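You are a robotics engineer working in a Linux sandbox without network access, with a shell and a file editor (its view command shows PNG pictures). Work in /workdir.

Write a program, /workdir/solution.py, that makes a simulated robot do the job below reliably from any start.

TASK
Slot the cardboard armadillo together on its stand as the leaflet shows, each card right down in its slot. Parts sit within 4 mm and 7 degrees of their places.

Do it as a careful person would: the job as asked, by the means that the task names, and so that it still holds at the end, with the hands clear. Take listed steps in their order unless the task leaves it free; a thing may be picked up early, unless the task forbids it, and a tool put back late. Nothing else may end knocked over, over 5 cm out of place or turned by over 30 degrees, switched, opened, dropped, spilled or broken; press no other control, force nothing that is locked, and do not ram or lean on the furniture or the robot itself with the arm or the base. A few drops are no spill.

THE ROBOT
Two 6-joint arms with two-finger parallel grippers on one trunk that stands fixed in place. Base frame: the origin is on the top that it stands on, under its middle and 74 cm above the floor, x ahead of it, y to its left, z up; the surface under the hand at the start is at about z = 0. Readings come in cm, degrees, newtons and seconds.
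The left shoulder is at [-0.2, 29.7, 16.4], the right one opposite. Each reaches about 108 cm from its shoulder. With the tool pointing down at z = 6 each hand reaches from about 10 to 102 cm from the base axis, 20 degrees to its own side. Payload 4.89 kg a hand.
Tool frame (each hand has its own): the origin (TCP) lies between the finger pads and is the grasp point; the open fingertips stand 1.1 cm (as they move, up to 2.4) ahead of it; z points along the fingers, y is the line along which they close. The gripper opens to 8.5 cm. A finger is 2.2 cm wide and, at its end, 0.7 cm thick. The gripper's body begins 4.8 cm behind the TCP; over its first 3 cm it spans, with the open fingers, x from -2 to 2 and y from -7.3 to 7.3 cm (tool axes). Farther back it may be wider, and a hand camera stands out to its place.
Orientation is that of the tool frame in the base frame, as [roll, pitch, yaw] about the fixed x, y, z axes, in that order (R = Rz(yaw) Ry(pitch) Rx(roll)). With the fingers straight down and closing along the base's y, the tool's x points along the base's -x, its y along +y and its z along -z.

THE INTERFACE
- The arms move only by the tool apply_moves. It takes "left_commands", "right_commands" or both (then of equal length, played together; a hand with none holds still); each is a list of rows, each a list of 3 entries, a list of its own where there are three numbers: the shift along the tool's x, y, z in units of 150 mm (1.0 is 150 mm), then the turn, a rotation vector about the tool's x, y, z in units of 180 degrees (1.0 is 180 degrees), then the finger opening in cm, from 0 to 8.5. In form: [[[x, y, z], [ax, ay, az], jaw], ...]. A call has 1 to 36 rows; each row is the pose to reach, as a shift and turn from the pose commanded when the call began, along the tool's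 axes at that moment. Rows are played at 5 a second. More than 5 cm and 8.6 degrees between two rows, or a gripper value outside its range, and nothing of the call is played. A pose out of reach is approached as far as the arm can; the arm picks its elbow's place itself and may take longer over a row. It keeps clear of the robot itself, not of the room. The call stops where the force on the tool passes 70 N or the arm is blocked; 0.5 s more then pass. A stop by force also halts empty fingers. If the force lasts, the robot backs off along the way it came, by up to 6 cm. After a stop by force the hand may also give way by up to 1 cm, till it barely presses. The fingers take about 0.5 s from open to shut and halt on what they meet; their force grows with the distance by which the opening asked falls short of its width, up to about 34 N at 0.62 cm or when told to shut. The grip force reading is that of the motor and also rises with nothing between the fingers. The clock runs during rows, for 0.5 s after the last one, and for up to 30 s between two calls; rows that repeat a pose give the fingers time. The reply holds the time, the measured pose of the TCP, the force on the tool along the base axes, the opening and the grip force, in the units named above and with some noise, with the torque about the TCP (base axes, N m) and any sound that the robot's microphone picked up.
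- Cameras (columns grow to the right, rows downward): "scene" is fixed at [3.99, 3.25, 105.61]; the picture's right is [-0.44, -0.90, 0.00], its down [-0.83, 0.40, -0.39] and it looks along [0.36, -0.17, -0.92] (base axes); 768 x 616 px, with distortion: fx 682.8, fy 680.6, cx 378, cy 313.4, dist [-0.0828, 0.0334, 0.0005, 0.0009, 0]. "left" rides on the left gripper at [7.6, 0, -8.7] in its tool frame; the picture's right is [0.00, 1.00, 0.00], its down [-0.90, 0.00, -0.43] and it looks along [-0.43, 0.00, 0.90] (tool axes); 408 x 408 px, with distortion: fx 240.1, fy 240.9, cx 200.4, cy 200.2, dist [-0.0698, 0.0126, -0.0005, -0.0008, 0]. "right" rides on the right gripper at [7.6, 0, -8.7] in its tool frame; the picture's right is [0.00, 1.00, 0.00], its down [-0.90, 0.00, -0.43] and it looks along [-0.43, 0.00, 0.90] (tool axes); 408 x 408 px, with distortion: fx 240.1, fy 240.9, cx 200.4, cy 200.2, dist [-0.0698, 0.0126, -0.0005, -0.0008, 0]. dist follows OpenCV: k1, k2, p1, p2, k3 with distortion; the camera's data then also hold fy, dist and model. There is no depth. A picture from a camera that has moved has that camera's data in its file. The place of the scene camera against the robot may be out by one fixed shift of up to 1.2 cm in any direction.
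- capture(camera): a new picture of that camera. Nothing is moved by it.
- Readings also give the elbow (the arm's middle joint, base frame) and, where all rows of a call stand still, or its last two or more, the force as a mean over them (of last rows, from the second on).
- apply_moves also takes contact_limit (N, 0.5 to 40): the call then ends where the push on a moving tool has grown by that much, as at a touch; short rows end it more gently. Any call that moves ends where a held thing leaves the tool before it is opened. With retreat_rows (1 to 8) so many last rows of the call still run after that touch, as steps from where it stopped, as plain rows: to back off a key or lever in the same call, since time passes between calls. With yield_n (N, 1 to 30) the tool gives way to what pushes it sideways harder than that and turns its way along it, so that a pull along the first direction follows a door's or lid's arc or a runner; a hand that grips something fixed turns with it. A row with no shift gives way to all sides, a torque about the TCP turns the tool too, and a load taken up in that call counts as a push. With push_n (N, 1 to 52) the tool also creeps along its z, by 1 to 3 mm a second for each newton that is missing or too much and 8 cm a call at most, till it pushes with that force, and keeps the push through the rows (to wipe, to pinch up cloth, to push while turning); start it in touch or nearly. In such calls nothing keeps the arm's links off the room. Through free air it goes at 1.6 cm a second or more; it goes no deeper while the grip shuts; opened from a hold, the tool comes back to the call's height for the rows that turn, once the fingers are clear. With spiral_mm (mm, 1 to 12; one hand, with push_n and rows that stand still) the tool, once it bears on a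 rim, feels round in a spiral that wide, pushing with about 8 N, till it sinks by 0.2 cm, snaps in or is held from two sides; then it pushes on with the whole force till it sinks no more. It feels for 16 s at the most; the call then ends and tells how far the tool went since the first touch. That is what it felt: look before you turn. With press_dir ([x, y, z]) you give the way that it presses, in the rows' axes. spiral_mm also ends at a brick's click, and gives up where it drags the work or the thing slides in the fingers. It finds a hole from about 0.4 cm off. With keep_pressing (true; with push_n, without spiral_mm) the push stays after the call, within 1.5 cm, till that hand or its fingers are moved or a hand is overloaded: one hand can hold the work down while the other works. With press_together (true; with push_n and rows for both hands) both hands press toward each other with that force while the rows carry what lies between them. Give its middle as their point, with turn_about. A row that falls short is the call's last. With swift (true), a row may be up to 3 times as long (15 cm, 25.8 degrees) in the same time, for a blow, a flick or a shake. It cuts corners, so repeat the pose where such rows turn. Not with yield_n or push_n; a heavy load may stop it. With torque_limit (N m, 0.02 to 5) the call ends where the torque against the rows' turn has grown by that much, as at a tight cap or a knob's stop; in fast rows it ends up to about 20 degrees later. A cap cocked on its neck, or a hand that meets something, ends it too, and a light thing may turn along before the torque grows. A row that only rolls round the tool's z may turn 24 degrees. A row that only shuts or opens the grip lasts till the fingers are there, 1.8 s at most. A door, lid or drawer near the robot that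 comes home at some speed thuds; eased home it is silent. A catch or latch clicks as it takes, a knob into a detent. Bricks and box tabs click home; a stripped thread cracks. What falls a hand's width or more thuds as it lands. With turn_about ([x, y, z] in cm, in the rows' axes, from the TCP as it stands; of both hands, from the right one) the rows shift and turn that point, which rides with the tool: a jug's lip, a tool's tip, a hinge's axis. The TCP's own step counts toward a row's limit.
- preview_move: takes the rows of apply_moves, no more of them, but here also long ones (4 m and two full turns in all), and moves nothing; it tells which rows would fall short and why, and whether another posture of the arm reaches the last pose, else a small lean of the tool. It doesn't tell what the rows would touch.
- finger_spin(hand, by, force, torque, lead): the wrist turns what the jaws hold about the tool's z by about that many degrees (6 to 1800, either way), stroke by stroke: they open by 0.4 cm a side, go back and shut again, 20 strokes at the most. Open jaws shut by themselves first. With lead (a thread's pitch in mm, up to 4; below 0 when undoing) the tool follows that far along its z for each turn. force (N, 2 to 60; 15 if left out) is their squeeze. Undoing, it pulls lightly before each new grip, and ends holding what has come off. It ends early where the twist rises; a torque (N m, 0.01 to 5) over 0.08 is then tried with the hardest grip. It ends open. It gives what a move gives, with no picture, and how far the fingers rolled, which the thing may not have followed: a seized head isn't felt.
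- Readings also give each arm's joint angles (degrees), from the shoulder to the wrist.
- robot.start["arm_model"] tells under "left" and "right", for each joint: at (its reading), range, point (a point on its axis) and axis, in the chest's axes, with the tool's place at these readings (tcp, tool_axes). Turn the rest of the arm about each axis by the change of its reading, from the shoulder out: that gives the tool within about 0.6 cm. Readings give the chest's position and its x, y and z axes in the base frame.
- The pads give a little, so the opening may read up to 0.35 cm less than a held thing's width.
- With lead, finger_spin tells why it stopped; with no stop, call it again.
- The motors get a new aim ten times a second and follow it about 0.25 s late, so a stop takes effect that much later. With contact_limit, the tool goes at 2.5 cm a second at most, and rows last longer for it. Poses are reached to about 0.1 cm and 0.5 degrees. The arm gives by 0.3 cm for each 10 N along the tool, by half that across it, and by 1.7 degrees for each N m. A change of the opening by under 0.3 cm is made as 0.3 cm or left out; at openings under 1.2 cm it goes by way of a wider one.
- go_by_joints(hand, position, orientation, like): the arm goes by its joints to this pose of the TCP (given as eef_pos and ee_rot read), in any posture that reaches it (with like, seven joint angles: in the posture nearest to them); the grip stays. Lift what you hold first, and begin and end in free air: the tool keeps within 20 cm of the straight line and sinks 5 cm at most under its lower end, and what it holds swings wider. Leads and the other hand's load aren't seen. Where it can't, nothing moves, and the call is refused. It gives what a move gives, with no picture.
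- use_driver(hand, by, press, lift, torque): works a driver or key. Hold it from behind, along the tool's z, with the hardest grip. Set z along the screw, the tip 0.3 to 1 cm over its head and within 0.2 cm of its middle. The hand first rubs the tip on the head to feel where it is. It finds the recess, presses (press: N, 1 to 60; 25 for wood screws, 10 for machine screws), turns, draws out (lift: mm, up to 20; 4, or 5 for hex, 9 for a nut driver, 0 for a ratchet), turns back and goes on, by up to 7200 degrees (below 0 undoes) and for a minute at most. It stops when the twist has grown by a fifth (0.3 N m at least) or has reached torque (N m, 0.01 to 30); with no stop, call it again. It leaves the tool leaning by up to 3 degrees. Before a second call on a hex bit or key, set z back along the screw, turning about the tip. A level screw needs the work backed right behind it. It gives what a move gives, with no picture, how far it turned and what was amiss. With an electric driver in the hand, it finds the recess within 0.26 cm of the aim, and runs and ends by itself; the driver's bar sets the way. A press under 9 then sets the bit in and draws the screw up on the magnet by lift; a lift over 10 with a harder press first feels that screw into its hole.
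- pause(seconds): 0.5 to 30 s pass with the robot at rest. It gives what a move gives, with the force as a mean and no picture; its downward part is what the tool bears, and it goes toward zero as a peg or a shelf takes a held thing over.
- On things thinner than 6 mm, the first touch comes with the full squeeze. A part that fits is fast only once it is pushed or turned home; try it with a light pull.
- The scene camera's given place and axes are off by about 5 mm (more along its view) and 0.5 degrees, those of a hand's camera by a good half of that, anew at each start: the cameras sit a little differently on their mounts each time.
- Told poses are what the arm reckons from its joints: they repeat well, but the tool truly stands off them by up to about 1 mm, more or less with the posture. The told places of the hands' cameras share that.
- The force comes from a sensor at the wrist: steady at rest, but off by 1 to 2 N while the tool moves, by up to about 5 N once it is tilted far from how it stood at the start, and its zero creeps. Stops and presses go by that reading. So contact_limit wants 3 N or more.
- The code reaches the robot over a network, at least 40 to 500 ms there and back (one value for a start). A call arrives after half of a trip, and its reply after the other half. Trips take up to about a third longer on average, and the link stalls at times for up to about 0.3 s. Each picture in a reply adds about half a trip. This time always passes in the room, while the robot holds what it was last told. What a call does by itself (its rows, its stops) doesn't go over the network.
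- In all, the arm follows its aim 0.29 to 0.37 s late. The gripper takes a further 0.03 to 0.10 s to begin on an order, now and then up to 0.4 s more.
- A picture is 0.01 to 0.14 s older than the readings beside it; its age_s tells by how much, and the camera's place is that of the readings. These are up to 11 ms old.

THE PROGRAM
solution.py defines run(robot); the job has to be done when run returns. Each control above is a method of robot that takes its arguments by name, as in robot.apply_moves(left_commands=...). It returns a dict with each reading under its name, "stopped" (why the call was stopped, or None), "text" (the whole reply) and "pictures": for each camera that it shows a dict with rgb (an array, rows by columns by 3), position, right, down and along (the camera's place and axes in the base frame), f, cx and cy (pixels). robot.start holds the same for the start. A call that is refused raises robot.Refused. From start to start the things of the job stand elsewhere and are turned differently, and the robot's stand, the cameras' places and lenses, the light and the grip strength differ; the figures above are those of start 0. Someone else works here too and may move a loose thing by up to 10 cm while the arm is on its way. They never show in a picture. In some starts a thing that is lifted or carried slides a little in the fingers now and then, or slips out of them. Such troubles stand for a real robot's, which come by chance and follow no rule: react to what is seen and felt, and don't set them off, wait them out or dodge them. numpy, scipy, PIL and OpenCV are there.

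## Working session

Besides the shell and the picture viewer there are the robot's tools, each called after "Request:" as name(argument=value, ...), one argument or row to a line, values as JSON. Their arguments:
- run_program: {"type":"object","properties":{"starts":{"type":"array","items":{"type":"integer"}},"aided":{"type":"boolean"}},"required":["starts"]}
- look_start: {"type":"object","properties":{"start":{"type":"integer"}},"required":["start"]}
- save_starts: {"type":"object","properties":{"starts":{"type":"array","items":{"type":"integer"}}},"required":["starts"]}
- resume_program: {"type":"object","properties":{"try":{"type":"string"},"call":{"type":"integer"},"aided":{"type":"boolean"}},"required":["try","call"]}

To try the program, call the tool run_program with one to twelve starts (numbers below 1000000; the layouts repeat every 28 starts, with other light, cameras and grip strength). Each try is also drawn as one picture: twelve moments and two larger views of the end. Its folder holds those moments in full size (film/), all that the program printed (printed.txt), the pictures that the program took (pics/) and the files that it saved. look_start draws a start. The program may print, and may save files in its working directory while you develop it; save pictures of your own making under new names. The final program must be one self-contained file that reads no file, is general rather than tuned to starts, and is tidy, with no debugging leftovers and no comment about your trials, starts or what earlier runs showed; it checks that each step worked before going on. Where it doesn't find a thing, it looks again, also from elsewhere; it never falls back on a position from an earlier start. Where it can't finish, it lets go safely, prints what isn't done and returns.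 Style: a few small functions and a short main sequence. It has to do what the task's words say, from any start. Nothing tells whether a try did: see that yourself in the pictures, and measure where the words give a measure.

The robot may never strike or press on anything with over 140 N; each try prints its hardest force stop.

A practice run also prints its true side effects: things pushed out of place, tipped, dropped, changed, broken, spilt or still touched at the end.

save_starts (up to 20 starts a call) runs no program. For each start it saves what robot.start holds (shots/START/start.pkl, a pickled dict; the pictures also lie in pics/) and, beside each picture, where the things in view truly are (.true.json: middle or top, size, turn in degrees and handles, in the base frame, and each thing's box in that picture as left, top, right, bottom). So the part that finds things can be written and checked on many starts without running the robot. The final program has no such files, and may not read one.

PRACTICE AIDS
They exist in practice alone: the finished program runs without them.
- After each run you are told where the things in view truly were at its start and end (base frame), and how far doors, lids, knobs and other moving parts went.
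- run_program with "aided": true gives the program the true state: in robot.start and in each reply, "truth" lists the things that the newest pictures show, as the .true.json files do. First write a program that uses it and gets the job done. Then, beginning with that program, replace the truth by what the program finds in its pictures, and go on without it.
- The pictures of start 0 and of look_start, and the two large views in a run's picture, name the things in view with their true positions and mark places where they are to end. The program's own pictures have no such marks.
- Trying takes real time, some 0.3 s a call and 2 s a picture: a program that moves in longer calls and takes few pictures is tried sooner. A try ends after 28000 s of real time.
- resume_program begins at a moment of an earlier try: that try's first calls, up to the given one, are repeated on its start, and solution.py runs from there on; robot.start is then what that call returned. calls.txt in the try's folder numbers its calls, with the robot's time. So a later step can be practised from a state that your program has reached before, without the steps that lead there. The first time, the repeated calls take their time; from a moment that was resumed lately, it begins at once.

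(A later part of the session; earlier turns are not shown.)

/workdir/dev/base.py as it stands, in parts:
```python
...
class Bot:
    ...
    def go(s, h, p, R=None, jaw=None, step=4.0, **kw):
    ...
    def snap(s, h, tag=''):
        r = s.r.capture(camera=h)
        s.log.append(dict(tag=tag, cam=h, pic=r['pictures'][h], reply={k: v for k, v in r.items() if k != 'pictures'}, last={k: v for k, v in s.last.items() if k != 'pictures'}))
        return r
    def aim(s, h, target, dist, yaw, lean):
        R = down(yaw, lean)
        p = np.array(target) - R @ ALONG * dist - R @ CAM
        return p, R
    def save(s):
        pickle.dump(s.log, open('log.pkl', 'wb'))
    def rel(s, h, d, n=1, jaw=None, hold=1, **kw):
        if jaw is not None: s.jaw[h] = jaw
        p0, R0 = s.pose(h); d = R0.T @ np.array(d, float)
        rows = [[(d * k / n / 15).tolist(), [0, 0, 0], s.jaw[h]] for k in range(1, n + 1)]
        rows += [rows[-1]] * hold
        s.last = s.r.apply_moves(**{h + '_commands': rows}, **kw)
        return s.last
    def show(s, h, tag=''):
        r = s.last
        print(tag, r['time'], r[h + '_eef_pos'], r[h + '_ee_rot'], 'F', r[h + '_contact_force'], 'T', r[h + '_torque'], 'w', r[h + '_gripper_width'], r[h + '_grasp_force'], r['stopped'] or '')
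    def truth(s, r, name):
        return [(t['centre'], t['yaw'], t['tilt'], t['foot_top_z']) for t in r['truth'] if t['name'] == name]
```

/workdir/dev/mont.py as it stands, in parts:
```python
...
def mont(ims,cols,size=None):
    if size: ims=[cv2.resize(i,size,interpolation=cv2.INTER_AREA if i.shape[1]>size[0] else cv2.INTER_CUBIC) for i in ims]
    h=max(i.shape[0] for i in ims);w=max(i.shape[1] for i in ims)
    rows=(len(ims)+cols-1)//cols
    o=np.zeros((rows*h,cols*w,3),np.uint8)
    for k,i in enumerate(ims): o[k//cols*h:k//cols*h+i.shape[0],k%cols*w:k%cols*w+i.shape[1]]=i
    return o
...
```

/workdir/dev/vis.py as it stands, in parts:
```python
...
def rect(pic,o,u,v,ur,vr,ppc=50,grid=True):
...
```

Request:
run_program(
  starts=[1],
  aided=true,
)

```text
start 1: the program ran to its end; ended at 526 s after 295 calls; force stops 0; side effects: none; picture: runs/006_start1/film.png
truly, at the start (base frame, cm): slotted stand middle [35.3, 0.9, 1.2], turned 4.0 degrees; leg card middle [44.0, 25.0, 4.0], turned -90.0 degrees; leg card middle [44.0, 19.5, 4.0], turned -90.0 degrees; small gold band middle [46.7, -20.6, 3.7], turned -92.0 degrees; small silver band middle [32.5, -24.9, 4.4], turned -92.0 degrees; large gold band middle [46.3, -30.2, 4.8], turned -92.0 degrees; large silver band middle [32.3, -29.7, 5.0], turned -92.0 degrees; large gold band middle [32.1, -34.5, 4.8], turned -92.0 degrees; small silver band middle [32.7, -20.1, 4.4], turned -92.0 degrees; small gold band middle [46.5, -25.4, 3.7], turned -92.0 degrees; ear card middle [32.0, 25.0, 3.9], turned -90.0 degrees; black tail ring middle [32.0, 19.5, 2.9], turned -90.0 degrees; long body card middle [37.9, 31.0, 4.3], turned -180.0 degrees; armadillo leaflet middle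 [66.2, -1.8, 13.3], turned -90.0 degrees; band board middle [39.4, -27.6, 1.0], turned -92.0 degrees; body board middle [38.0, 25.0, 1.0], turned -90.0 degrees
truly, at the end (base frame, cm): slotted stand middle [35.3, 0.9, 1.2], turned 4.0 degrees; leg card middle [39.2, 1.2, 4.4], turned -176.0 degrees; leg card middle [31.4, 0.6, 4.4], turned -176.0 degrees; small gold band middle [42.3, 1.4, 11.1], turned -176.0 degrees; small silver band middle [40.6, 1.3, 9.4], turned -176.0 degrees; large gold band middle [38.0, 1.1, 9.3], turned -176.0 degrees; large silver band middle [35.4, 0.9, 9.3], turned -176.0 degrees; large gold band middle [32.7, 0.7, 9.3], turned -176.0 degrees; small silver band middle [30.2, 0.5, 9.1], turned -175.0 degrees; small gold band middle [28.1, 0.4, 10.9], turned -176.0 degrees; ear card middle [45.8, 1.6, 9.1], turned -176.0 degrees; black tail ring middle [25.6, 0.2, 9.5], turned -176.0 degrees; long body card middle [35.2, 0.9, 8.3], turned -176.0 degrees; band board middle [39.4, -27.6, 1.0], turned -92.0 degrees; body board middle [38.0, 25.0, 1.0], turned -90.0 degrees; red painting t-shirt middle [36.9, 58.7, 3.2], its own corners (two of the hem, then the upper outer ends) [[36.4, 66.6, 0.1], [37.4, 59.4, 0.1], [27.1, 53.8, 0.1], [44.6, 64.2, 0.1]], the middle of its top edge [34.7, 50.4, 0.5], 21% lying open
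.7] T [0.04, 0.15, 0.01] w 0.52 29.4 stopped in row 9 (right hand): the force on the tool changed by as much as was asked; the commanded pose now lies on the row's line, as far along as the tool got
rest 419.6 [27.5, 0.35, 14.64] [179.9, -0.1, 94.3] F [-0.2, -0.2, 2.3] T [-0.02, 0.14, -0.01] w 0.52 29.6 
open 421.3 [27.49, 0.31, 14.5] [179.7, 0.3, 94.3] F [0.5, -0.5, -0.1] T [0.04, 0.04, 0.0] w 1.6 0.3 
[([42.5, 1.4, 11.0], -176.0, 6, [7.9, 14.2]), ([28.0, 0.4, 10.9], -175.0, 6, [7.8, 14.0])] [([35.3, 0.9, 1.2], 4.0, 0, [0.0, 2.4])]
black tail ring shut 433.6 [32.0, 19.42, 6.34] [-179.9, -0.1, 180.0] F [-0.5, 0.9, 0.6] T [-0.13, -0.07, -0.01] w 0.52 29.2 
observer 445.0 [37.9, -4.26, 26.55] [179.5, 55.0, -90.1] F [1.0, -0.4, 0.7] T [-0.06, 0.04, 0.14] w 8.52 0.1 
[38.         -4.24083957 26.5495234 ] [7.8, -13.4, 0.0, 132.5, 129.4, 35.7, -77.1]
in 462.8 [24.89, 0.25, 13.69] [-179.7, 0.2, 93.7] F [-0.1, 1.1, 1.4] T [-0.15, -0.02, -0.02] w 0.52 29.6 
in 466.9 [24.85, 0.18, 11.55] [-179.6, 0.2, 93.7] F [-0.7, 0.4, 2.1] T [-0.06, -0.03, -0.01] w 0.52 29.5 stopped in row 18 (left hand): the force on the tool changed by as much as was asked; the commanded pose now lies on the row's line, as far along as the tool got
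rest 468.3 [24.91, 0.21, 11.6] [-179.6, 0.2, 93.7] F [-1.3, 0.2, 2.3] T [-0.08, 0.01, -0.02] w 0.52 29.7 
open 470.0 [24.91, 0.19, 11.65] [-179.7, 0.2, 93.7] F [-1.2, 0.3, 3.1] T [-0.04, -0.16, -0.01] w 1.6 0.3 
[([25.6, 0.2, 9.5], -176.0, 2, [7.2, 11.8])] [([35.3, 0.9, 1.2], 4.0, 0, [0.0, 2.4])]
ear card shut 483.2 [31.99, 24.96, 5.95] [-180.0, -0.1, 180.0] F [-0.4, 0.8, 0.7] T [-0.05, -0.07, 0.0] w 0.52 30.4 
observer 494.8 [37.93, -4.23, 26.55] [179.8, 55.2, -90.1] F [0.7, -0.2, 0.8] T [-0.1, 0.01, 0.11] w 8.52 0.1 
[38.         -4.24083957 26.5495234 ] [7.8, -13.4, 0.0, 132.8, 130.2, 35.5, -76.6]
in 512.8 [45.7, 1.55, 13.44] [-179.9, 0.0, 94.1] F [0.2, 1.2, 1.5] T [-0.15, 0.01, -0.02] w 0.52 29.2 
in 517.9 [45.87, 1.62, 10.81] [179.9, 0.0, 94.1] F [1.7, 0.6, 3.4] T [-0.07, -0.14, -0.02] w 0.52 29.8 stopped in row 22 (left hand): the force on the tool changed by as much as was asked; the commanded pose now lies on the row's line, as far along as the tool got
rest 519.2 [45.8, 1.56, 10.89] [179.9, 0.0, 94.1] F [2.3, 1.2, 4.0] T [-0.09, -0.16, -0.04] w 0.52 29.7 
open 521.0 [45.77, 1.58, 11.0] [179.9, 0.0, 94.1] F [2.8, 1.5, 6.1] T [-0.13, -0.02, -0.03] w 1.6 0.0 
[([45.8, 1.6, 9.1], -176.0, 0, [5.8, 12.4])] [([35.3, 0.9, 1.2], 4.0, 0, [0.0, 2.4])]
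```

```bash
cd /workdir; R=$(ls -d runs/* | tail -1); cat $R/printed.txt | cut -c1-230
```

```text
leg card shut 11.6 [43.97, 25.03, 7.78] [-180.0, 0.0, 180.0] F [-0.3, 0.1, 0.3] T [-0.03, -0.06, 0.01] w 0.52 30.4 
observer 23.2 [37.9, -4.26, 26.55] [179.4, 55.1, -90.5] F [0.9, -0.4, 0.8] T [-0.07, 0.03, 0.13] w 8.52 0.1 
[38.         -4.24083957 26.5495234 ] [7.8, -13.5, 0.0, 132.8, 130.1, 35.7, -76.4]
in 38.5 [39.17, 1.15, 8.18] [179.9, 0.0, 93.8] F [-0.5, 0.9, 1.7] T [-0.13, -0.1, 0.0] w 0.52 30.8 stopped in row 15 (left hand): the force on the tool changed by as much as was asked; the commanded pose now lies on the row's line
rest 40.0 [39.17, 1.15, 8.18] [179.9, 0.0, 93.8] F [-0.5, 0.8, 0.9] T [-0.12, -0.09, -0.01] w 0.52 30.0 
open 41.8 [39.17, 1.15, 8.17] [179.9, 0.0, 93.8] F [-0.4, 0.9, 1.1] T [-0.14, -0.06, 0.0] w 1.6 0.0 
[([39.2, 1.1, 4.4], -176.0, 0, [1.0, 7.8]), ([44.0, 19.5, 4.0], -90.0, 0, [0.6, 7.4])] [([35.3, 0.9, 1.2], 4.0, 0, [0.0, 2.4])]
leg card shut 54.3 [43.97, 19.56, 7.81] [-179.9, 0.2, 179.8] F [0.2, 0.5, 0.6] T [-0.05, 0.01, 0.0] w 0.52 30.1 
in 67.6 [31.47, 0.57, 8.25] [-179.7, -0.1, 94.0] F [-0.4, 0.7, 1.3] T [-0.16, -0.03, 0.01] w 0.52 29.7 stopped in row 15 (left hand): the force on the tool changed by as much as was asked; the commanded pose now lies on the row's 
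rest 69.0 [31.46, 0.58, 8.25] [-179.7, -0.2, 94.0] F [-0.2, 0.6, 1.1] T [-0.13, -0.02, -0.01] w 0.52 30.4 
open 70.7 [31.46, 0.57, 8.25] [-179.7, -0.2, 94.0] F [0.1, 0.9, 0.7] T [-0.15, 0.02, 0.0] w 1.6 0.2 
[([39.2, 1.1, 4.4], -176.0, 0, [1.0, 7.8]), ([31.4, 0.6, 4.4], -176.0, 1, [1.0, 7.8])] [([35.3, 0.9, 1.2], 4.0, 0, [0.0, 2.4])]
long body card shut 84.0 [38.03, 31.02, 8.43] [-179.9, 0.0, 179.8] F [-0.8, 0.5, 0.8] T [-0.08, -0.13, -0.01] w 0.52 30.2 
observer 95.5 [37.96, -4.24, 26.63] [-179.6, 54.8, -89.5] F [0.6, -0.6, 0.8] T [-0.05, 0.01, 0.08] w 8.52 0.0 
[38.         -4.24083957 26.5495234 ] [8.0, -13.5, 0.0, 132.6, 130.1, 36.0, -76.7]
in 114.6 [35.29, 0.88, 12.44] [179.9, 0.1, -176.1] F [-0.3, 1.0, 1.4] T [-0.15, 0.0, -0.01] w 0.52 30.0 stopped in row 28 (left hand): the force on the tool changed by as much as was asked; the commanded pose now lies on the row's
rest 115.9 [35.31, 0.87, 12.44] [179.9, 0.0, -176.1] F [-0.6, 0.7, 0.6] T [-0.11, -0.06, -0.02] w 0.52 30.1 
open 117.7 [35.31, 0.87, 12.44] [179.9, 0.0, -176.1] F [-0.5, 0.8, 0.4] T [-0.13, -0.07, -0.01] w 1.6 0.1 
[([35.2, 0.9, 8.3], -176.0, 0, [4.6, 12.0])] [([35.3, 0.9, 1.2], 4.0, 0, [0.0, 2.4])]
large silver band shut 129.1 [32.35, -29.72, 10.4] [-179.8, 0.0, 178.0] F [-0.1, 0.2, 0.3] T [-0.04, -0.01, -0.01] w 0.52 29.3 
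observer 140.6 [37.95, 4.29, 26.54] [180.0, 55.1, 89.9] F [-1.3, 0.5, -0.1] T [-0.06, -0.11, 0.15] w 8.52 0.1 
[38.          4.24083957 26.5495234 ] [7.7, -13.5, 0.0, 132.8, 130.0, 35.6, -76.9]
in 158.2 [35.31, 0.85, 17.93] [179.9, -0.2, 94.0] F [0.5, -0.4, 3.0] T [0.01, 0.04, 0.0] w 0.52 30.0 
in 163.8 [35.35, 0.87, 14.78] [179.9, -0.2, 94.0] F [0.5, -0.3, 1.4] T [-0.02, 0.1, 0.01] w 0.52 29.6 stopped in row 25 (right hand): the force on the tool changed by as much as was asked; the commanded pose now lies on the row's 
rest 165.2 [35.34, 0.87, 14.79] [179.9, -0.2, 94.0] F [0.5, -0.5, 0.9] T [0.01, 0.1, 0.01] w 0.52 29.6 
open 166.9 [35.34, 0.87, 14.79] [179.9, -0.2, 94.0] F [0.5, -0.3, 0.0] T [0.01, 0.09, 0.01] w 1.6 0.1 
[([35.3, 1.0, 9.3], -176.0, 1, [5.0, 13.7])] [([35.3, 0.9, 1.2], 4.0, 0, [0.0, 2.4])]
large gold band shut 179.6 [46.4, -30.18, 10.02] [-179.9, 0.2, 178.0] F [0.1, -0.4, -0.2] T [0.0, 0.01, 0.0] w 0.52 29.7 
observer 191.2 [37.95, 4.21, 26.63] [179.7, 55.1, 89.7] F [-1.6, 0.0, 0.8] T [0.08, -0.11, 0.18] w 8.52 0.0 
[38.          4.24083957 26.5495234 ] [7.9, -13.4, 0.0, 132.8, 130.7, 35.7, -76.5]
in 209.0 [37.93, 1.1, 17.53] [179.8, 0.0, 94.0] F [0.4, -1.1, 2.7] T [0.02, 0.0, 0.02] w 0.52 29.3 
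in 214.3 [37.92, 1.1, 14.6] [179.8, 0.2, 94.0] F [0.3, -0.8, 2.0] T [0.04, 0.02, 0.0] w 0.52 29.5 stopped in row 24 (right hand): the force on the tool changed by as much as was asked; the commanded pose now lies on the row's line
rest 215.6 [37.91, 1.1, 14.6] [179.8, 0.2, 94.0] F [0.2, -0.9, 1.5] T [0.03, 0.01, 0.0] w 0.52 29.6 
open 217.3 [37.92, 1.09, 14.6] [-179.9, -0.2, 94.0] F [0.0, -0.4, 0.2] T [0.05, -0.01, 0.01] w 1.6 0.1 
[([37.9, 1.2, 9.4], -176.0, 1, [5.2, 13.5]), ([32.1, -34.5, 4.8], -92.0, 0, [0.6, 8.9])] [([35.3, 0.9, 1.2], 4.0, 0, [0.0, 2.4])]
large gold band shut 229.9 [32.16, -34.57, 10.01] [180.0, 0.0, 178.1] F [0.5, -0.1, 1.6] T [-0.04, 0.16, 0.01] w 0.52 29.0 
in 245.8 [32.68, 0.72, 17.5] [-179.9, 0.0, 93.9] F [0.7, -0.4, 2.4] T [0.06, 0.1, 0.0] w 0.52 29.6 
in 251.2 [32.73, 0.77, 14.56] [-179.9, 0.0, 93.9] F [0.7, -0.3, 1.4] T [0.03, 0.13, 0.03] w 0.52 29.8 stopped in row 24 (right hand): the force on the tool changed by as much as was asked; the commanded pose now lies on the row's 
rest 252.5 [32.74, 0.77, 14.56] [-179.9, 0.0, 93.9] F [0.5, -0.5, 0.6] T [0.04, 0.09, 0.01] w 0.52 29.6 
open 254.2 [32.74, 0.77, 14.56] [-179.9, 0.0, 93.9] F [0.5, -0.4, -0.2] T [0.04, 0.07, 0.02] w 1.6 0.2 
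[([37.9, 1.2, 9.3], -176.0, 1, [5.2, 13.5]), ([32.7, 0.8, 9.3], -176.0, 0, [5.2, 13.5])] [([35.3, 0.9, 1.2], 4.0, 0, [0.0, 2.4])]
small silver band shut 266.6 [32.54, -24.95, 9.18] [180.0, 0.0, 178.0] F [0.3, -0.5, 0.2] T [0.04, 0.03, 0.01] w 0.52 29.6 
observer 278.0 [38.03, 4.24, 26.51] [-179.6, 55.2, 90.2] F [-1.5, 0.4, 0.5] T [0.02, -0.12, 0.18] w 8.52 0.0 
[38.          4.24083957 26.5495234 ] [7.7, -13.2, 0.0, 132.7, 129.9, 35.5, -76.9]
in 296.0 [40.57, 1.29, 16.62] [179.9, -0.1, 93.8] F [0.6, -0.2, 2.3] T [0.03, 0.04, 0.01] w 0.52 28.8 
in 300.8 [40.65, 1.26, 14.19] [179.9, -0.1, 93.8] F [0.7, -0.6, 2.1] T [0.08, 0.02, 0.02] w 0.52 29.7 stopped in row 21 (right hand): the force on the tool changed by as much as was asked; the commanded pose now lies on the row's 
rest 302.1 [40.58, 1.25, 14.19] [179.9, -0.2, 93.8] F [0.8, 0.2, 0.7] T [0.05, 0.02, 0.0] w 0.52 29.7 
open 303.9 [40.59, 1.25, 14.19] [179.9, -0.1, 93.8] F [0.5, -0.2, 0.3] T [0.02, 0.06, 0.02] w 1.6 0.1 
[([40.5, 1.3, 9.4], -176.0, 3, [5.6, 13.2]), ([32.7, -20.1, 4.4], -92.0, 0, [0.6, 8.1])] [([35.3, 0.9, 1.2], 4.0, 0, [0.0, 2.4])]
small silver band shut 316.4 [32.75, -20.08, 9.2] [-180.0, -0.3, 178.1] F [0.5, -0.5, 0.2] T [-0.04, 0.06, -0.03] w 0.52 29.4 
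in 332.3 [30.13, 0.61, 16.66] [-179.8, 0.0, 94.0] F [0.5, -0.3, 1.7] T [0.0, 0.06, 0.01] w 0.52 29.8 
in 337.3 [30.17, 0.58, 13.95] [-179.7, 0.0, 94.0] F [0.2, -0.7, 2.6] T [0.04, 0.09, 0.02] w 0.52 29.3 stopped in row 22 (right hand): the force on the tool changed by as much as was asked; the commanded pose now lies on the row's 
rest 338.7 [30.08, 0.51, 13.97] [-179.8, 0.0, 94.0] F [0.4, 0.0, 0.7] T [0.03, 0.08, 0.02] w 0.52 29.1 
open 340.4 [30.08, 0.52, 13.99] [-179.8, 0.0, 94.0] F [0.2, -0.1, 1.1] T [0.02, 0.02, 0.02] w 1.6 0.0 
[([40.5, 1.2, 9.4], -176.0, 3, [5.6, 13.2]), ([30.1, 0.6, 9.1], -176.0, 0, [5.4, 12.9])] [([35.3, 0.9, 1.2], 4.0, 0, [0.0, 2.4])]
small gold band shut 352.9 [46.7, -20.59, 7.9] [179.7, -0.1, 178.1] F [0.5, -0.6, 0.5] T [0.01, 0.07, -0.01] w 0.52 29.5 
observer 364.5 [37.94, 4.24, 26.59] [179.9, 55.2, 89.8] F [-0.8, -0.1, 0.7] T [0.06, -0.04, 0.09] w 8.52 0.0 
[38.          4.24083957 26.5495234 ] [7.8, -13.5, 0.0, 132.8, 130.3, 35.5, -76.7]
in 382.2 [43.18, 1.47, 15.43] [179.9, 0.0, 93.8] F [1.4, -0.6, 3.2] T [0.04, -0.03, 0.01] w 0.52 29.8 
in 384.7 [43.19, 1.43, 14.68] [179.9, -0.1, 93.8] F [1.4, 0.1, 2.1] T [0.03, -0.04, 0.0] w 0.52 30.2 stopped in row 10 (right hand): the force on the tool changed by as much as was asked; the commanded pose now lies on the row's l
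rest 386.1 [43.06, 1.42, 14.71] [179.9, 0.0, 93.8] F [1.4, -0.6, 1.6] T [0.03, 0.0, -0.01] w 0.52 29.4 
open 387.7 [43.07, 1.45, 14.67] [179.9, 0.0, 93.8] F [0.6, -0.4, 1.3] T [0.04, 0.08, 0.01] w 1.6 0.0 
[([42.4, 1.4, 11.0], -176.0, 6, [7.9, 14.2]), ([46.5, -25.4, 3.7], -92.0, 0, [0.6, 6.8])] [([35.3, 0.9, 1.2], 4.0, 0, [0.0, 2.4])]
small gold band shut 399.8 [46.47, -25.35, 7.84] [179.8, 0.2, 178.0] F [0.5, -1.1, 0.3] T [0.0, 0.04, 0.0] w 0.52 29.6 
in 415.9 [27.4, 0.31, 15.32] [179.9, -0.1, 94.3] F [-0.1, -0.4, 1.6] T [0.01, 0.06, 0.02] w 0.52 29.1 
in 418.2 [27.36, 0.34, 14.57] [179.9, -0.1, 94.3] F [-0.1, -1.0, 1.7] T [0.04, 0.15, 0.01] w 0.52 29.4 stopped in row 9 (right hand): the force on the tool changed by as much as was asked; the commanded pose now lies on the row's 
rest 419.6 [27.5, 0.35, 14.64] [179.9, -0.1, 94.3] F [-0.2, -0.2, 2.3] T [-0.02, 0.14, -0.01] w 0.52 29.6 
open 421.3 [27.49, 0.31, 14.5] [179.7, 0.3, 94.3] F [0.5, -0.5, -0.1] T [0.04, 0.04, 0.0] w 1.6 0.3 
[([42.5, 1.4, 11.0], -176.0, 6, [7.9, 14.2]), ([28.0, 0.4, 10.9], -175.0, 6, [7.8, 14.0])] [([35.3, 0.9, 1.2], 4.0, 0, [0.0, 2.4])]
black tail ring shut 433.6 [32.0, 19.42, 6.34] [-179.9, -0.1, 180.0] F [-0.5, 0.9, 0.6] T [-0.13, -0.07, -0.01] w 0.52 29.2 
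observer 445.0 [37.9, -4.26, 26.55] [179.5, 55.0, -90.1] F [1.0, -0.4, 0.7] T [-0.06, 0.04, 0.14] w 8.52 0.1 
[38.         -4.24083957 26.5495234 ] [7.8, -13.4, 0.0, 132.5, 129.4, 35.7, -77.1]
in 462.8 [24.89, 0.25, 13.69] [-179.7, 0.2, 93.7] F [-0.1, 1.1, 1.4] T [-0.15, -0.02, -0.02] w 0.52 29.6 
in 466.9 [24.85, 0.18, 11.55] [-179.6, 0.2, 93.7] F [-0.7, 0.4, 2.1] T [-0.06, -0.03, -0.01] w 0.52 29.5 stopped in row 18 (left hand): the force on the tool changed by as much as was asked; the commanded pose now lies on the row'
rest 468.3 [24.91, 0.21, 11.6] [-179.6, 0.2, 93.7] F [-1.3, 0.2, 2.3] T [-0.08, 0.01, -0.02] w 0.52 29.7 
open 470.0 [24.91, 0.19, 11.65] [-179.7, 0.2, 93.7] F [-1.2, 0.3, 3.1] T [-0.04, -0.16, -0.01] w 1.6 0.3 
[([25.6, 0.2, 9.5], -176.0, 2, [7.2, 11.8])] [([35.3, 0.9, 1.2], 4.0, 0, [0.0, 2.4])]
ear card shut 483.2 [31.99, 24.96, 5.95] [-180.0, -0.1, 180.0] F [-0.4, 0.8, 0.7] T [-0.05, -0.07, 0.0] w 0.52 30.4 
observer 494.8 [37.93, -4.23, 26.55] [179.8, 55.2, -90.1] F [0.7, -0.2, 0.8] T [-0.1, 0.01, 0.11] w 8.52 0.1 
[38.         -4.24083957 26.5495234 ] [7.8, -13.4, 0.0, 132.8, 130.2, 35.5, -76.6]
in 512.8 [45.7, 1.55, 13.44] [-179.9, 0.0, 94.1] F [0.2, 1.2, 1.5] T [-0.15, 0.01, -0.02] w 0.52 29.2 
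in 517.9 [45.87, 1.62, 10.81] [179.9, 0.0, 94.1] F [1.7, 0.6, 3.4] T [-0.07, -0.14, -0.02] w 0.52 29.8 stopped in row 22 (left hand): the force on the tool changed by as much as was asked; the commanded pose now lies on the row's 
rest 519.2 [45.8, 1.56, 10.89] [179.9, 0.0, 94.1] F [2.3, 1.2, 4.0] T [-0.09, -0.16, -0.04] w 0.52 29.7 
open 521.0 [45.77, 1.58, 11.0] [179.9, 0.0, 94.1] F [2.8, 1.5, 6.1] T [-0.13, -0.02, -0.03] w 1.6 0.0 
[([45.8, 1.6, 9.1], -176.0, 0, [5.8, 12.4])] [([35.3, 0.9, 1.2], 4.0, 0, [0.0, 2.4])]
```

```bash
cd /workdir; python3 - <<'E'
import sys; sys.path.insert(0,'dev')
from vis import *; from mont import mont
L=pickle.load(open('runs/006_start1/log.pkl','rb'))
ims=[]
for k,l in enumerate(L):
    if 'face' in l['tag']: 
        print(k,l['tag']); ims.append(l['pic']['rgb'][::-1,::-1,::-1])
cv2.imwrite('view/a.png',mont(ims,4))
ims=[l['pic']['rgb'][::-1,::-1,::-1] for l in L if l['tag'] in ('leg card own','long body card own','large silver band own','ear card own','small gold band after','ear card after','black tail ring over','black tail ring own')]
cv2.imwrite('view/b.png',mont(ims[:8],4))
E
```

```text
1 leg card face
9 long body card face
11 long body card face
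12 long body card face
16 large silver band face
21 large gold band face
29 small silver band face
37 small gold band face
45 black tail ring face
50 ear card face
```

View /workdir/view/a.png

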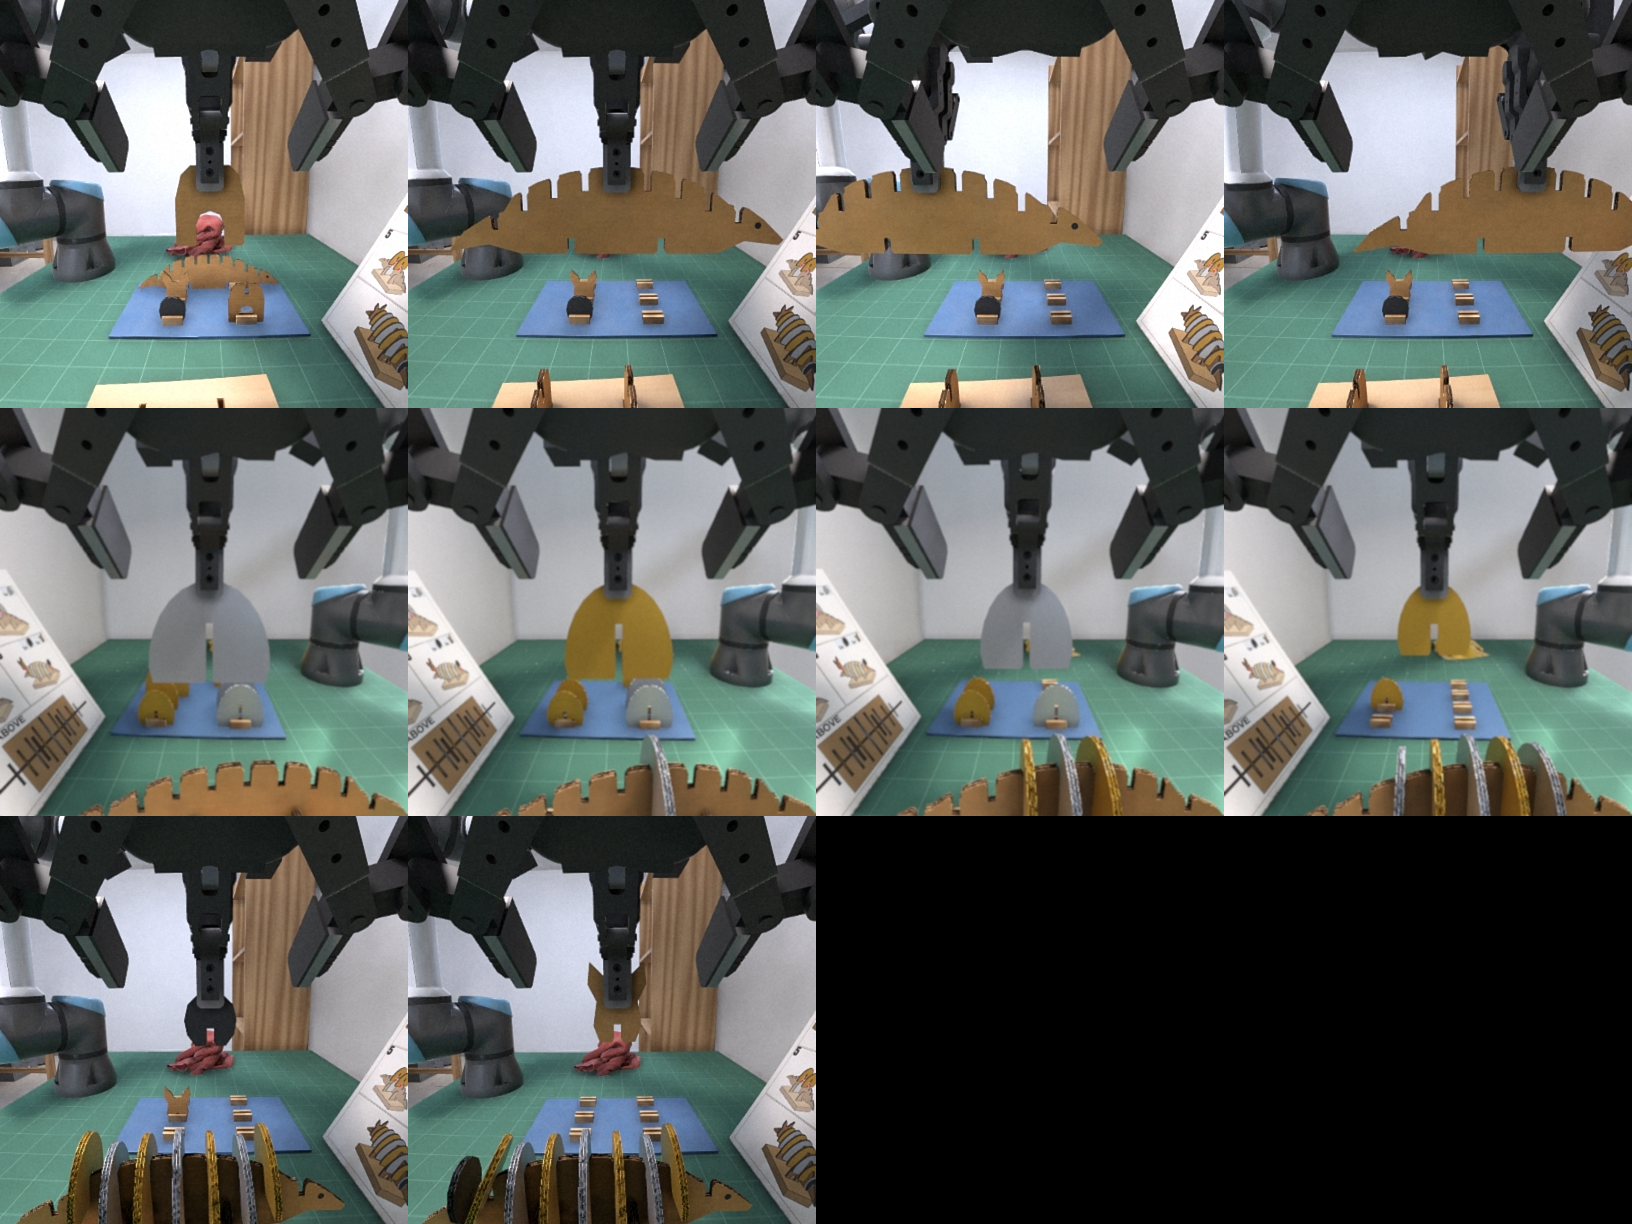

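View /workdir/view/b.png

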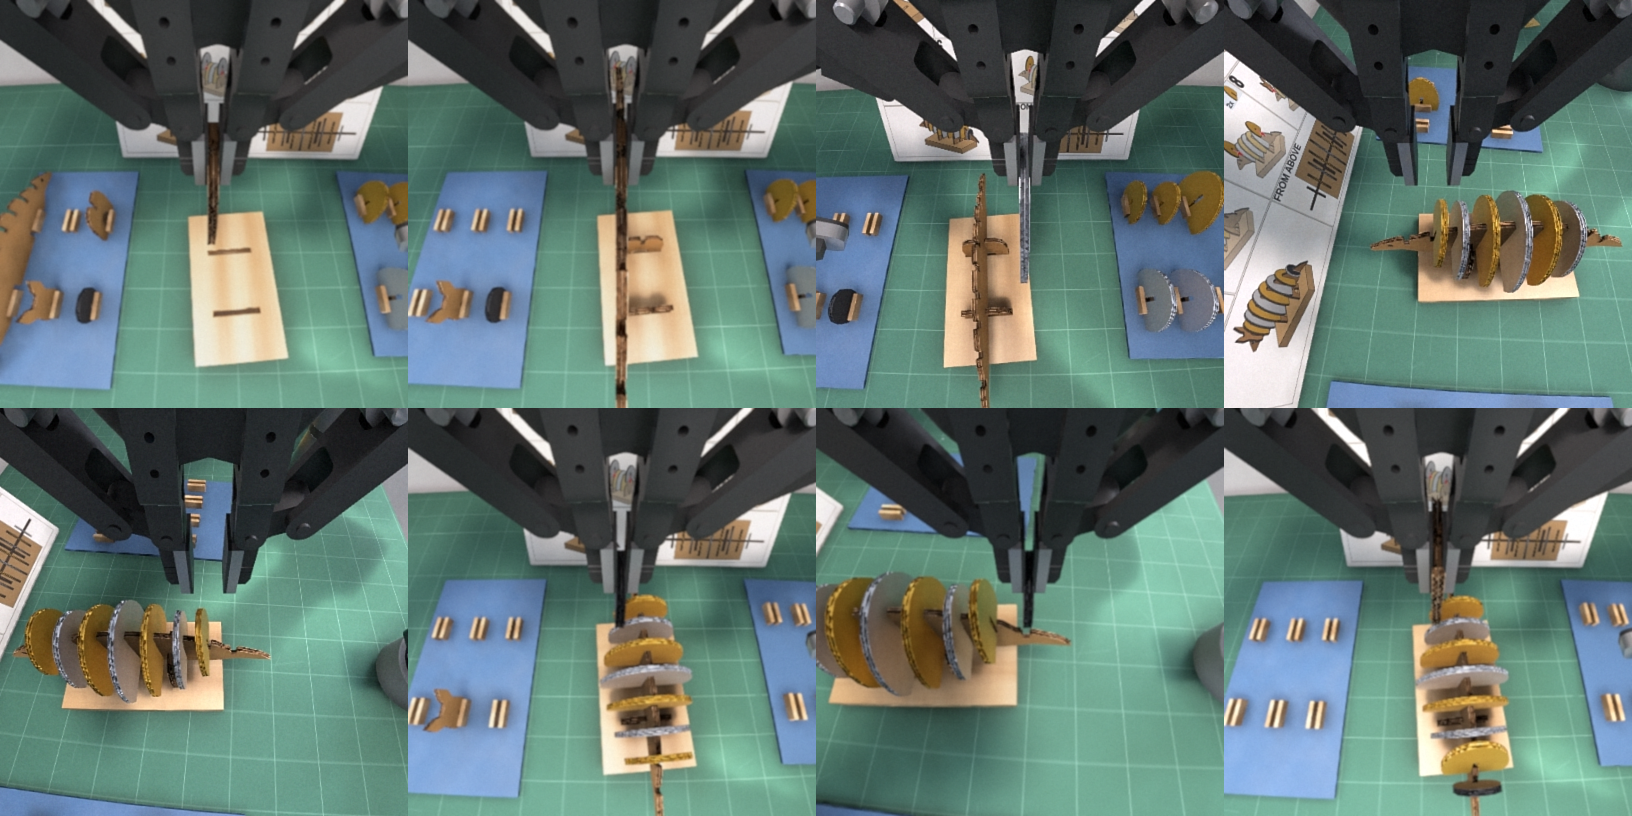

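```bash
cd /workdir; python3 - <<'E'
import sys; sys.path.insert(0,'dev')
from vis import *; from mont import mont
L=pickle.load(open('runs/006_start1/log.pkl','rb'))
def R(k,h,drop,ur,vr=(-0.7,9.3),ppc=55):
    l=L[k]; p=np.array(l['last'][h+'_eef_pos']); s=-1 if h=='left' else 1
    return rect(l['pic'],p+[0,0.25*s,-drop],[1,0,0],[0,0,1],ur,vr,ppc)
a=R(9,'left',7.83,(-16,16),(-0.7,8.3))
b=np.hstack([R(16,'right',9.8,(-6,6)),R(21,'right',9.42,(-5.5,5.5)),R(29,'right',8.58,(-4.5,4.5))])
c=np.hstack([R(37,'right',7.3,(-4,4)),R(1,'left',7.18,(-4,4)),R(45,'left',5.74,(-4,4)),R(50,'left',5.35,(-4,4))])
cv2.imwrite('view/a.png',np.vstack([a,b[:,:1760],c[:,:1760]]))
u=[np.cos(.07),np.sin(.07),0]
ims=[rect(l['pic'],[35.3,0.9,4.6],u,[0,0,1],(-16,16),(-1,11),45) for l in L if l['tag'] in('small gold band over','black tail ring face','ear card face')]
cv2.imwrite('view/b.png',np.vstack(ims[2:]))
E
```

```text
(no output)
```

View /workdir/view/a.png

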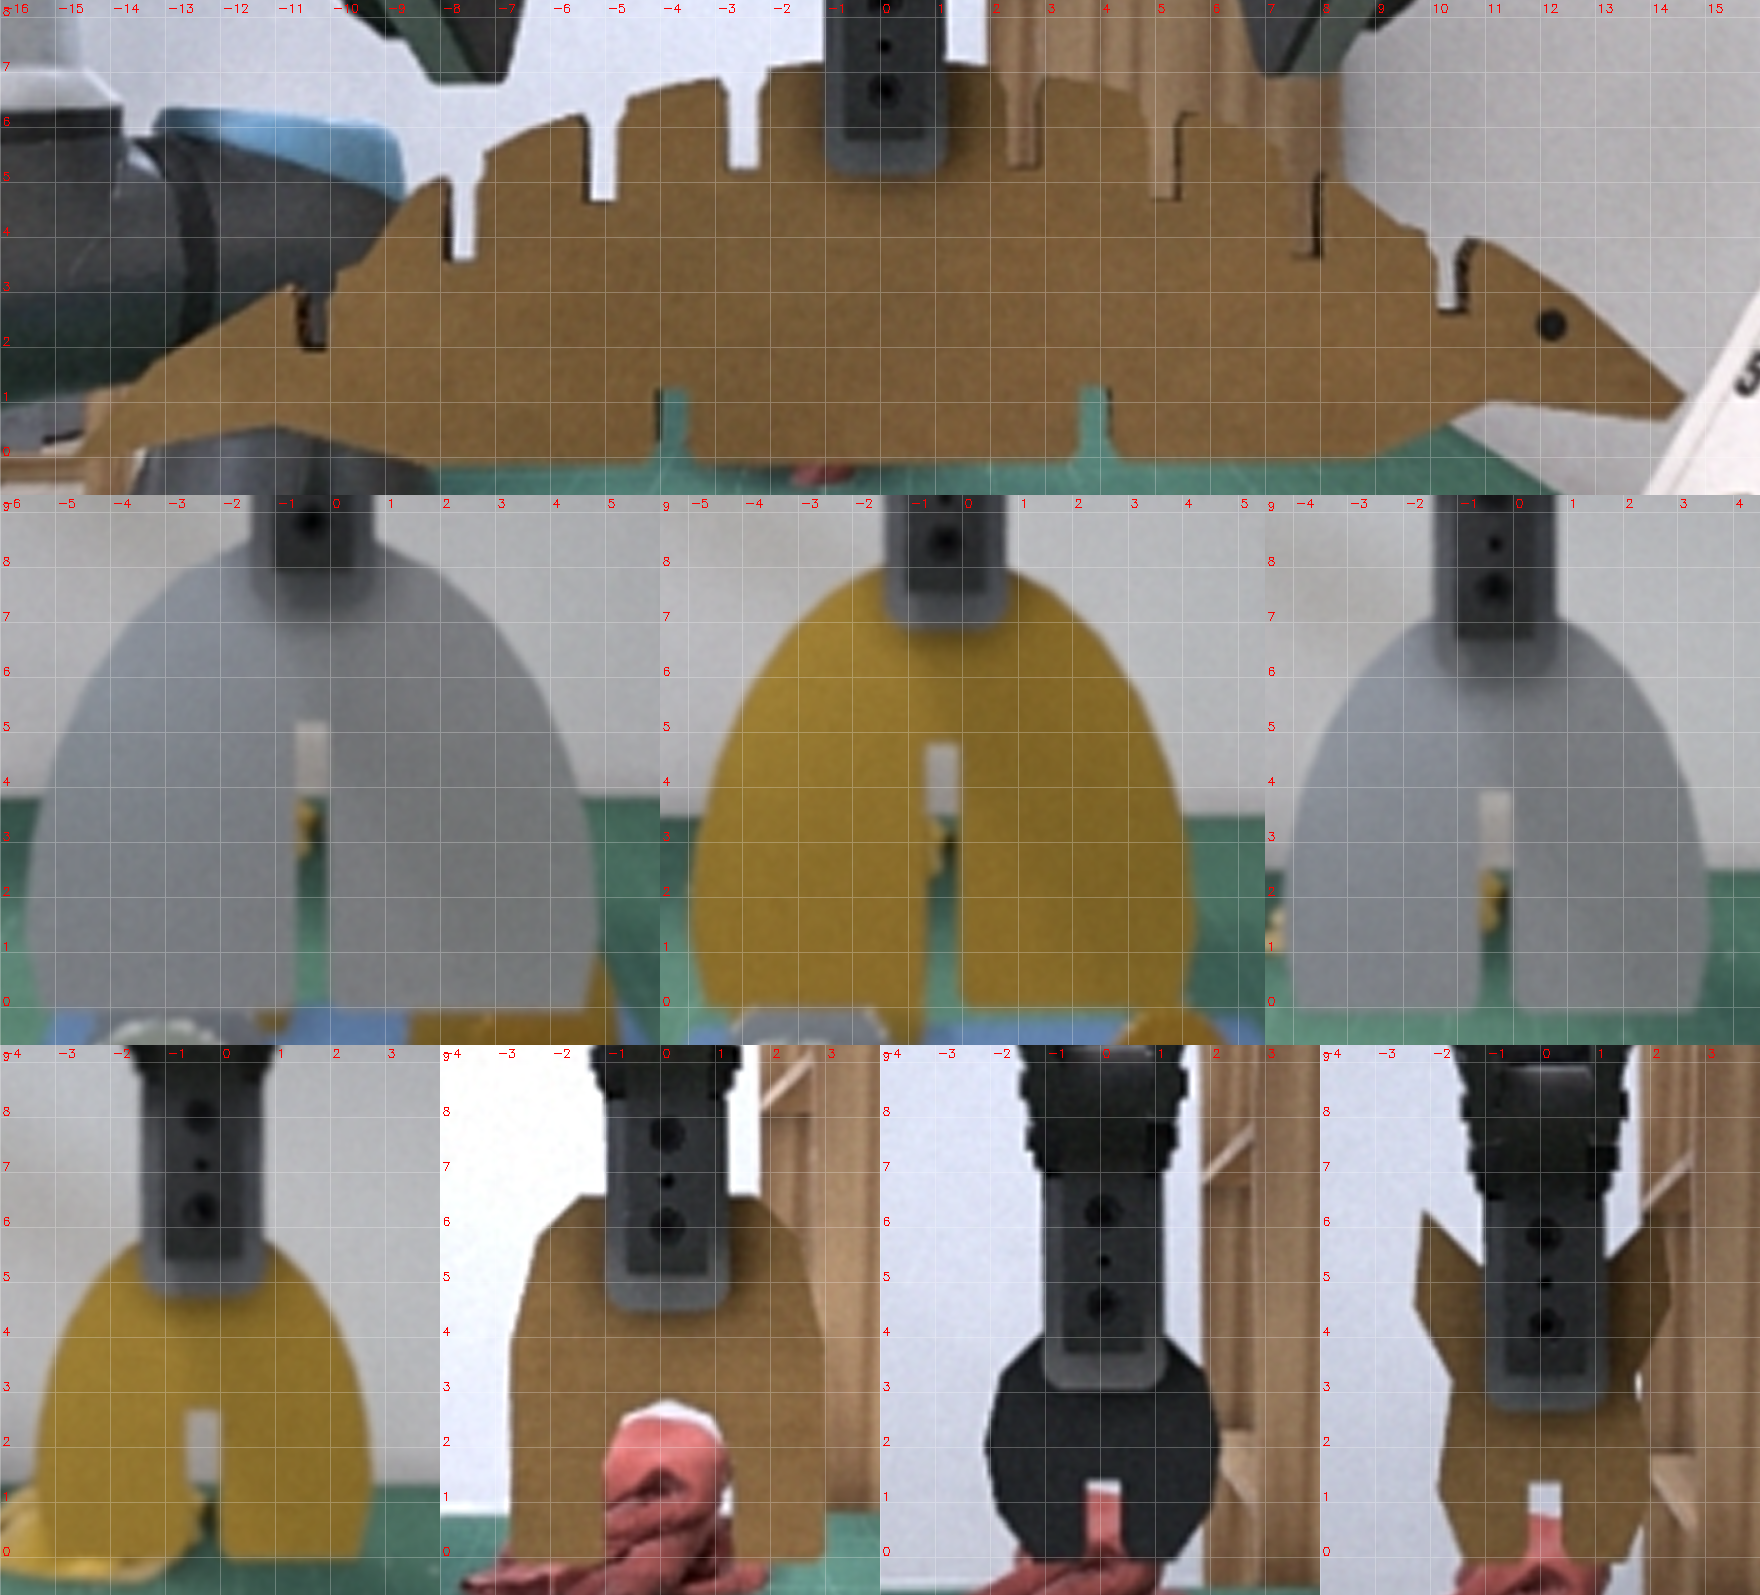

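View /workdir/view/b.png

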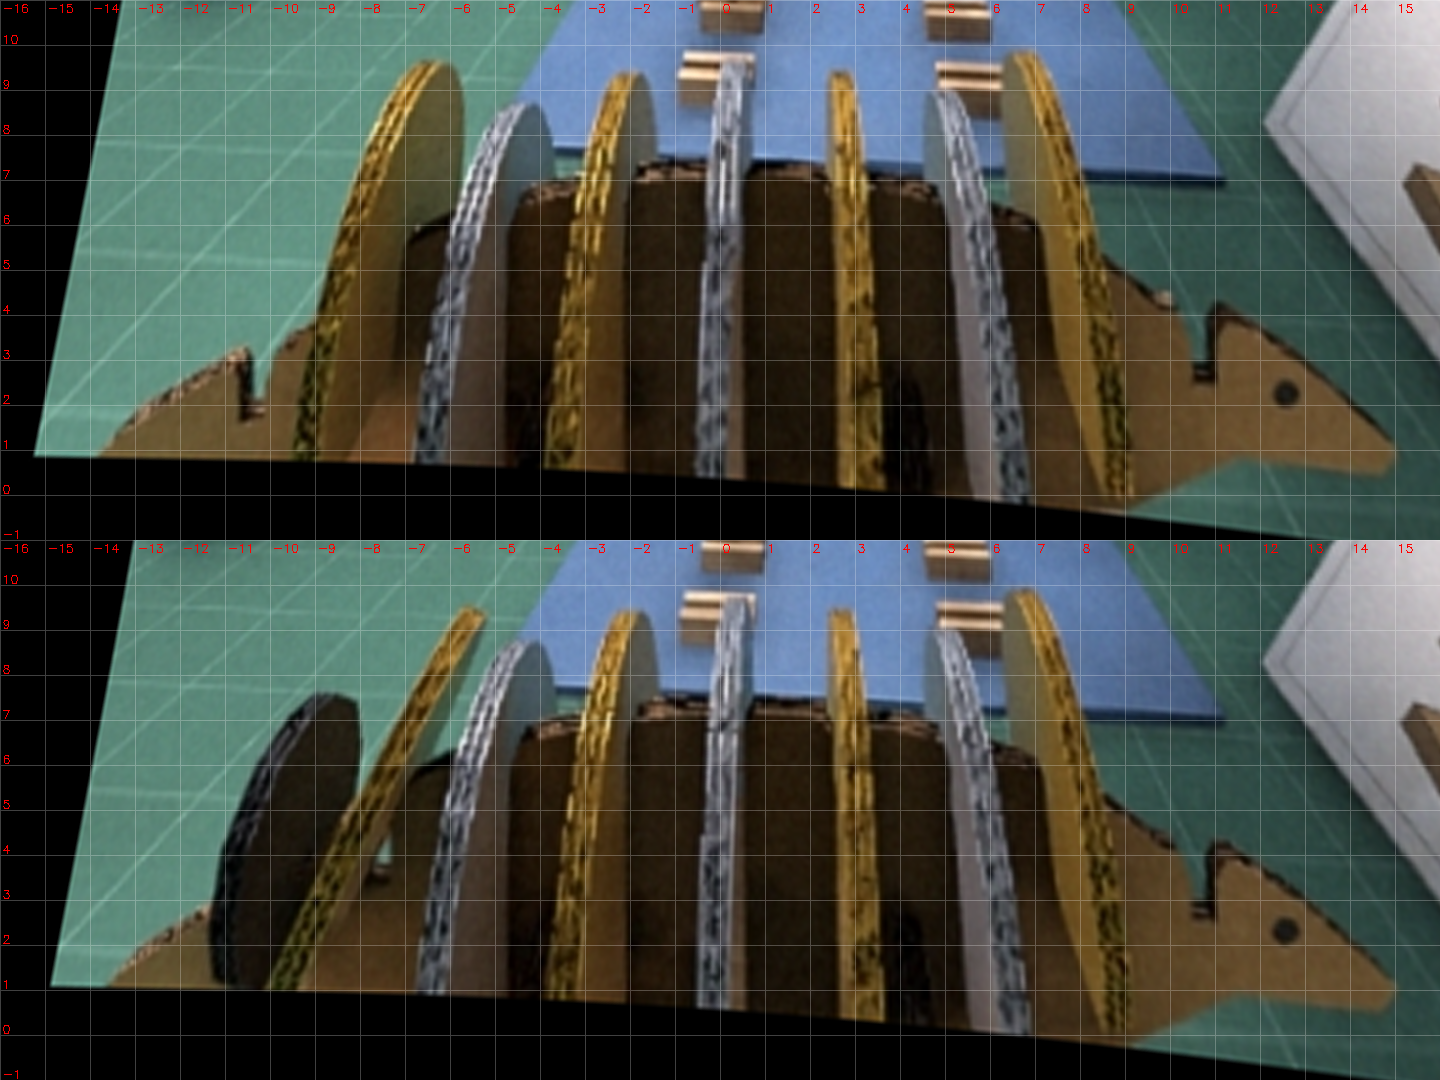

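```bash
cd /workdir; grep -n "" runs/006_start1/calls.txt | awk '$2>370 && $2<392'; cat dev/base.py > solution.py; cat >> solution.py <<'E'

def run(robot):
    b = Bot(robot); h = 'right'; o = 'left'; b.jaw[h] = 0
    b.show(h)
    p, R = b.aim(o, [43, 1.5, 11], 21, -86, 50)
    b.go(o, p + [0, 6, 5], R); b.go(o, p, R); b.show(o)
    b.rel(h, [0, 0, -4.0], n=8)
    for i in range(12):
        r = b.rel(h, [0, 0, -0.3], hold=2); b.show(h, 'in')
        print(b.truth(b.snap(o), 'small gold band')[0], b.truth(r, 'long body card'), b.truth(r, 'small silver band')[0])
        if r[h + '_contact_force'][2] > 15: break
    b.save()
E
```

```text
212:212 372.7 s apply_moves
213:213 374.1 s apply_moves
214:214 375.2 s apply_moves
215:215 375.3 s capture
216:216 382.2 s apply_moves
217:217 384.7 s apply_moves
218:218 386.1 s apply_moves
219:219 387.7 s apply_moves
220:220 389.4 s apply_moves
221:221 389.5 s capture
```

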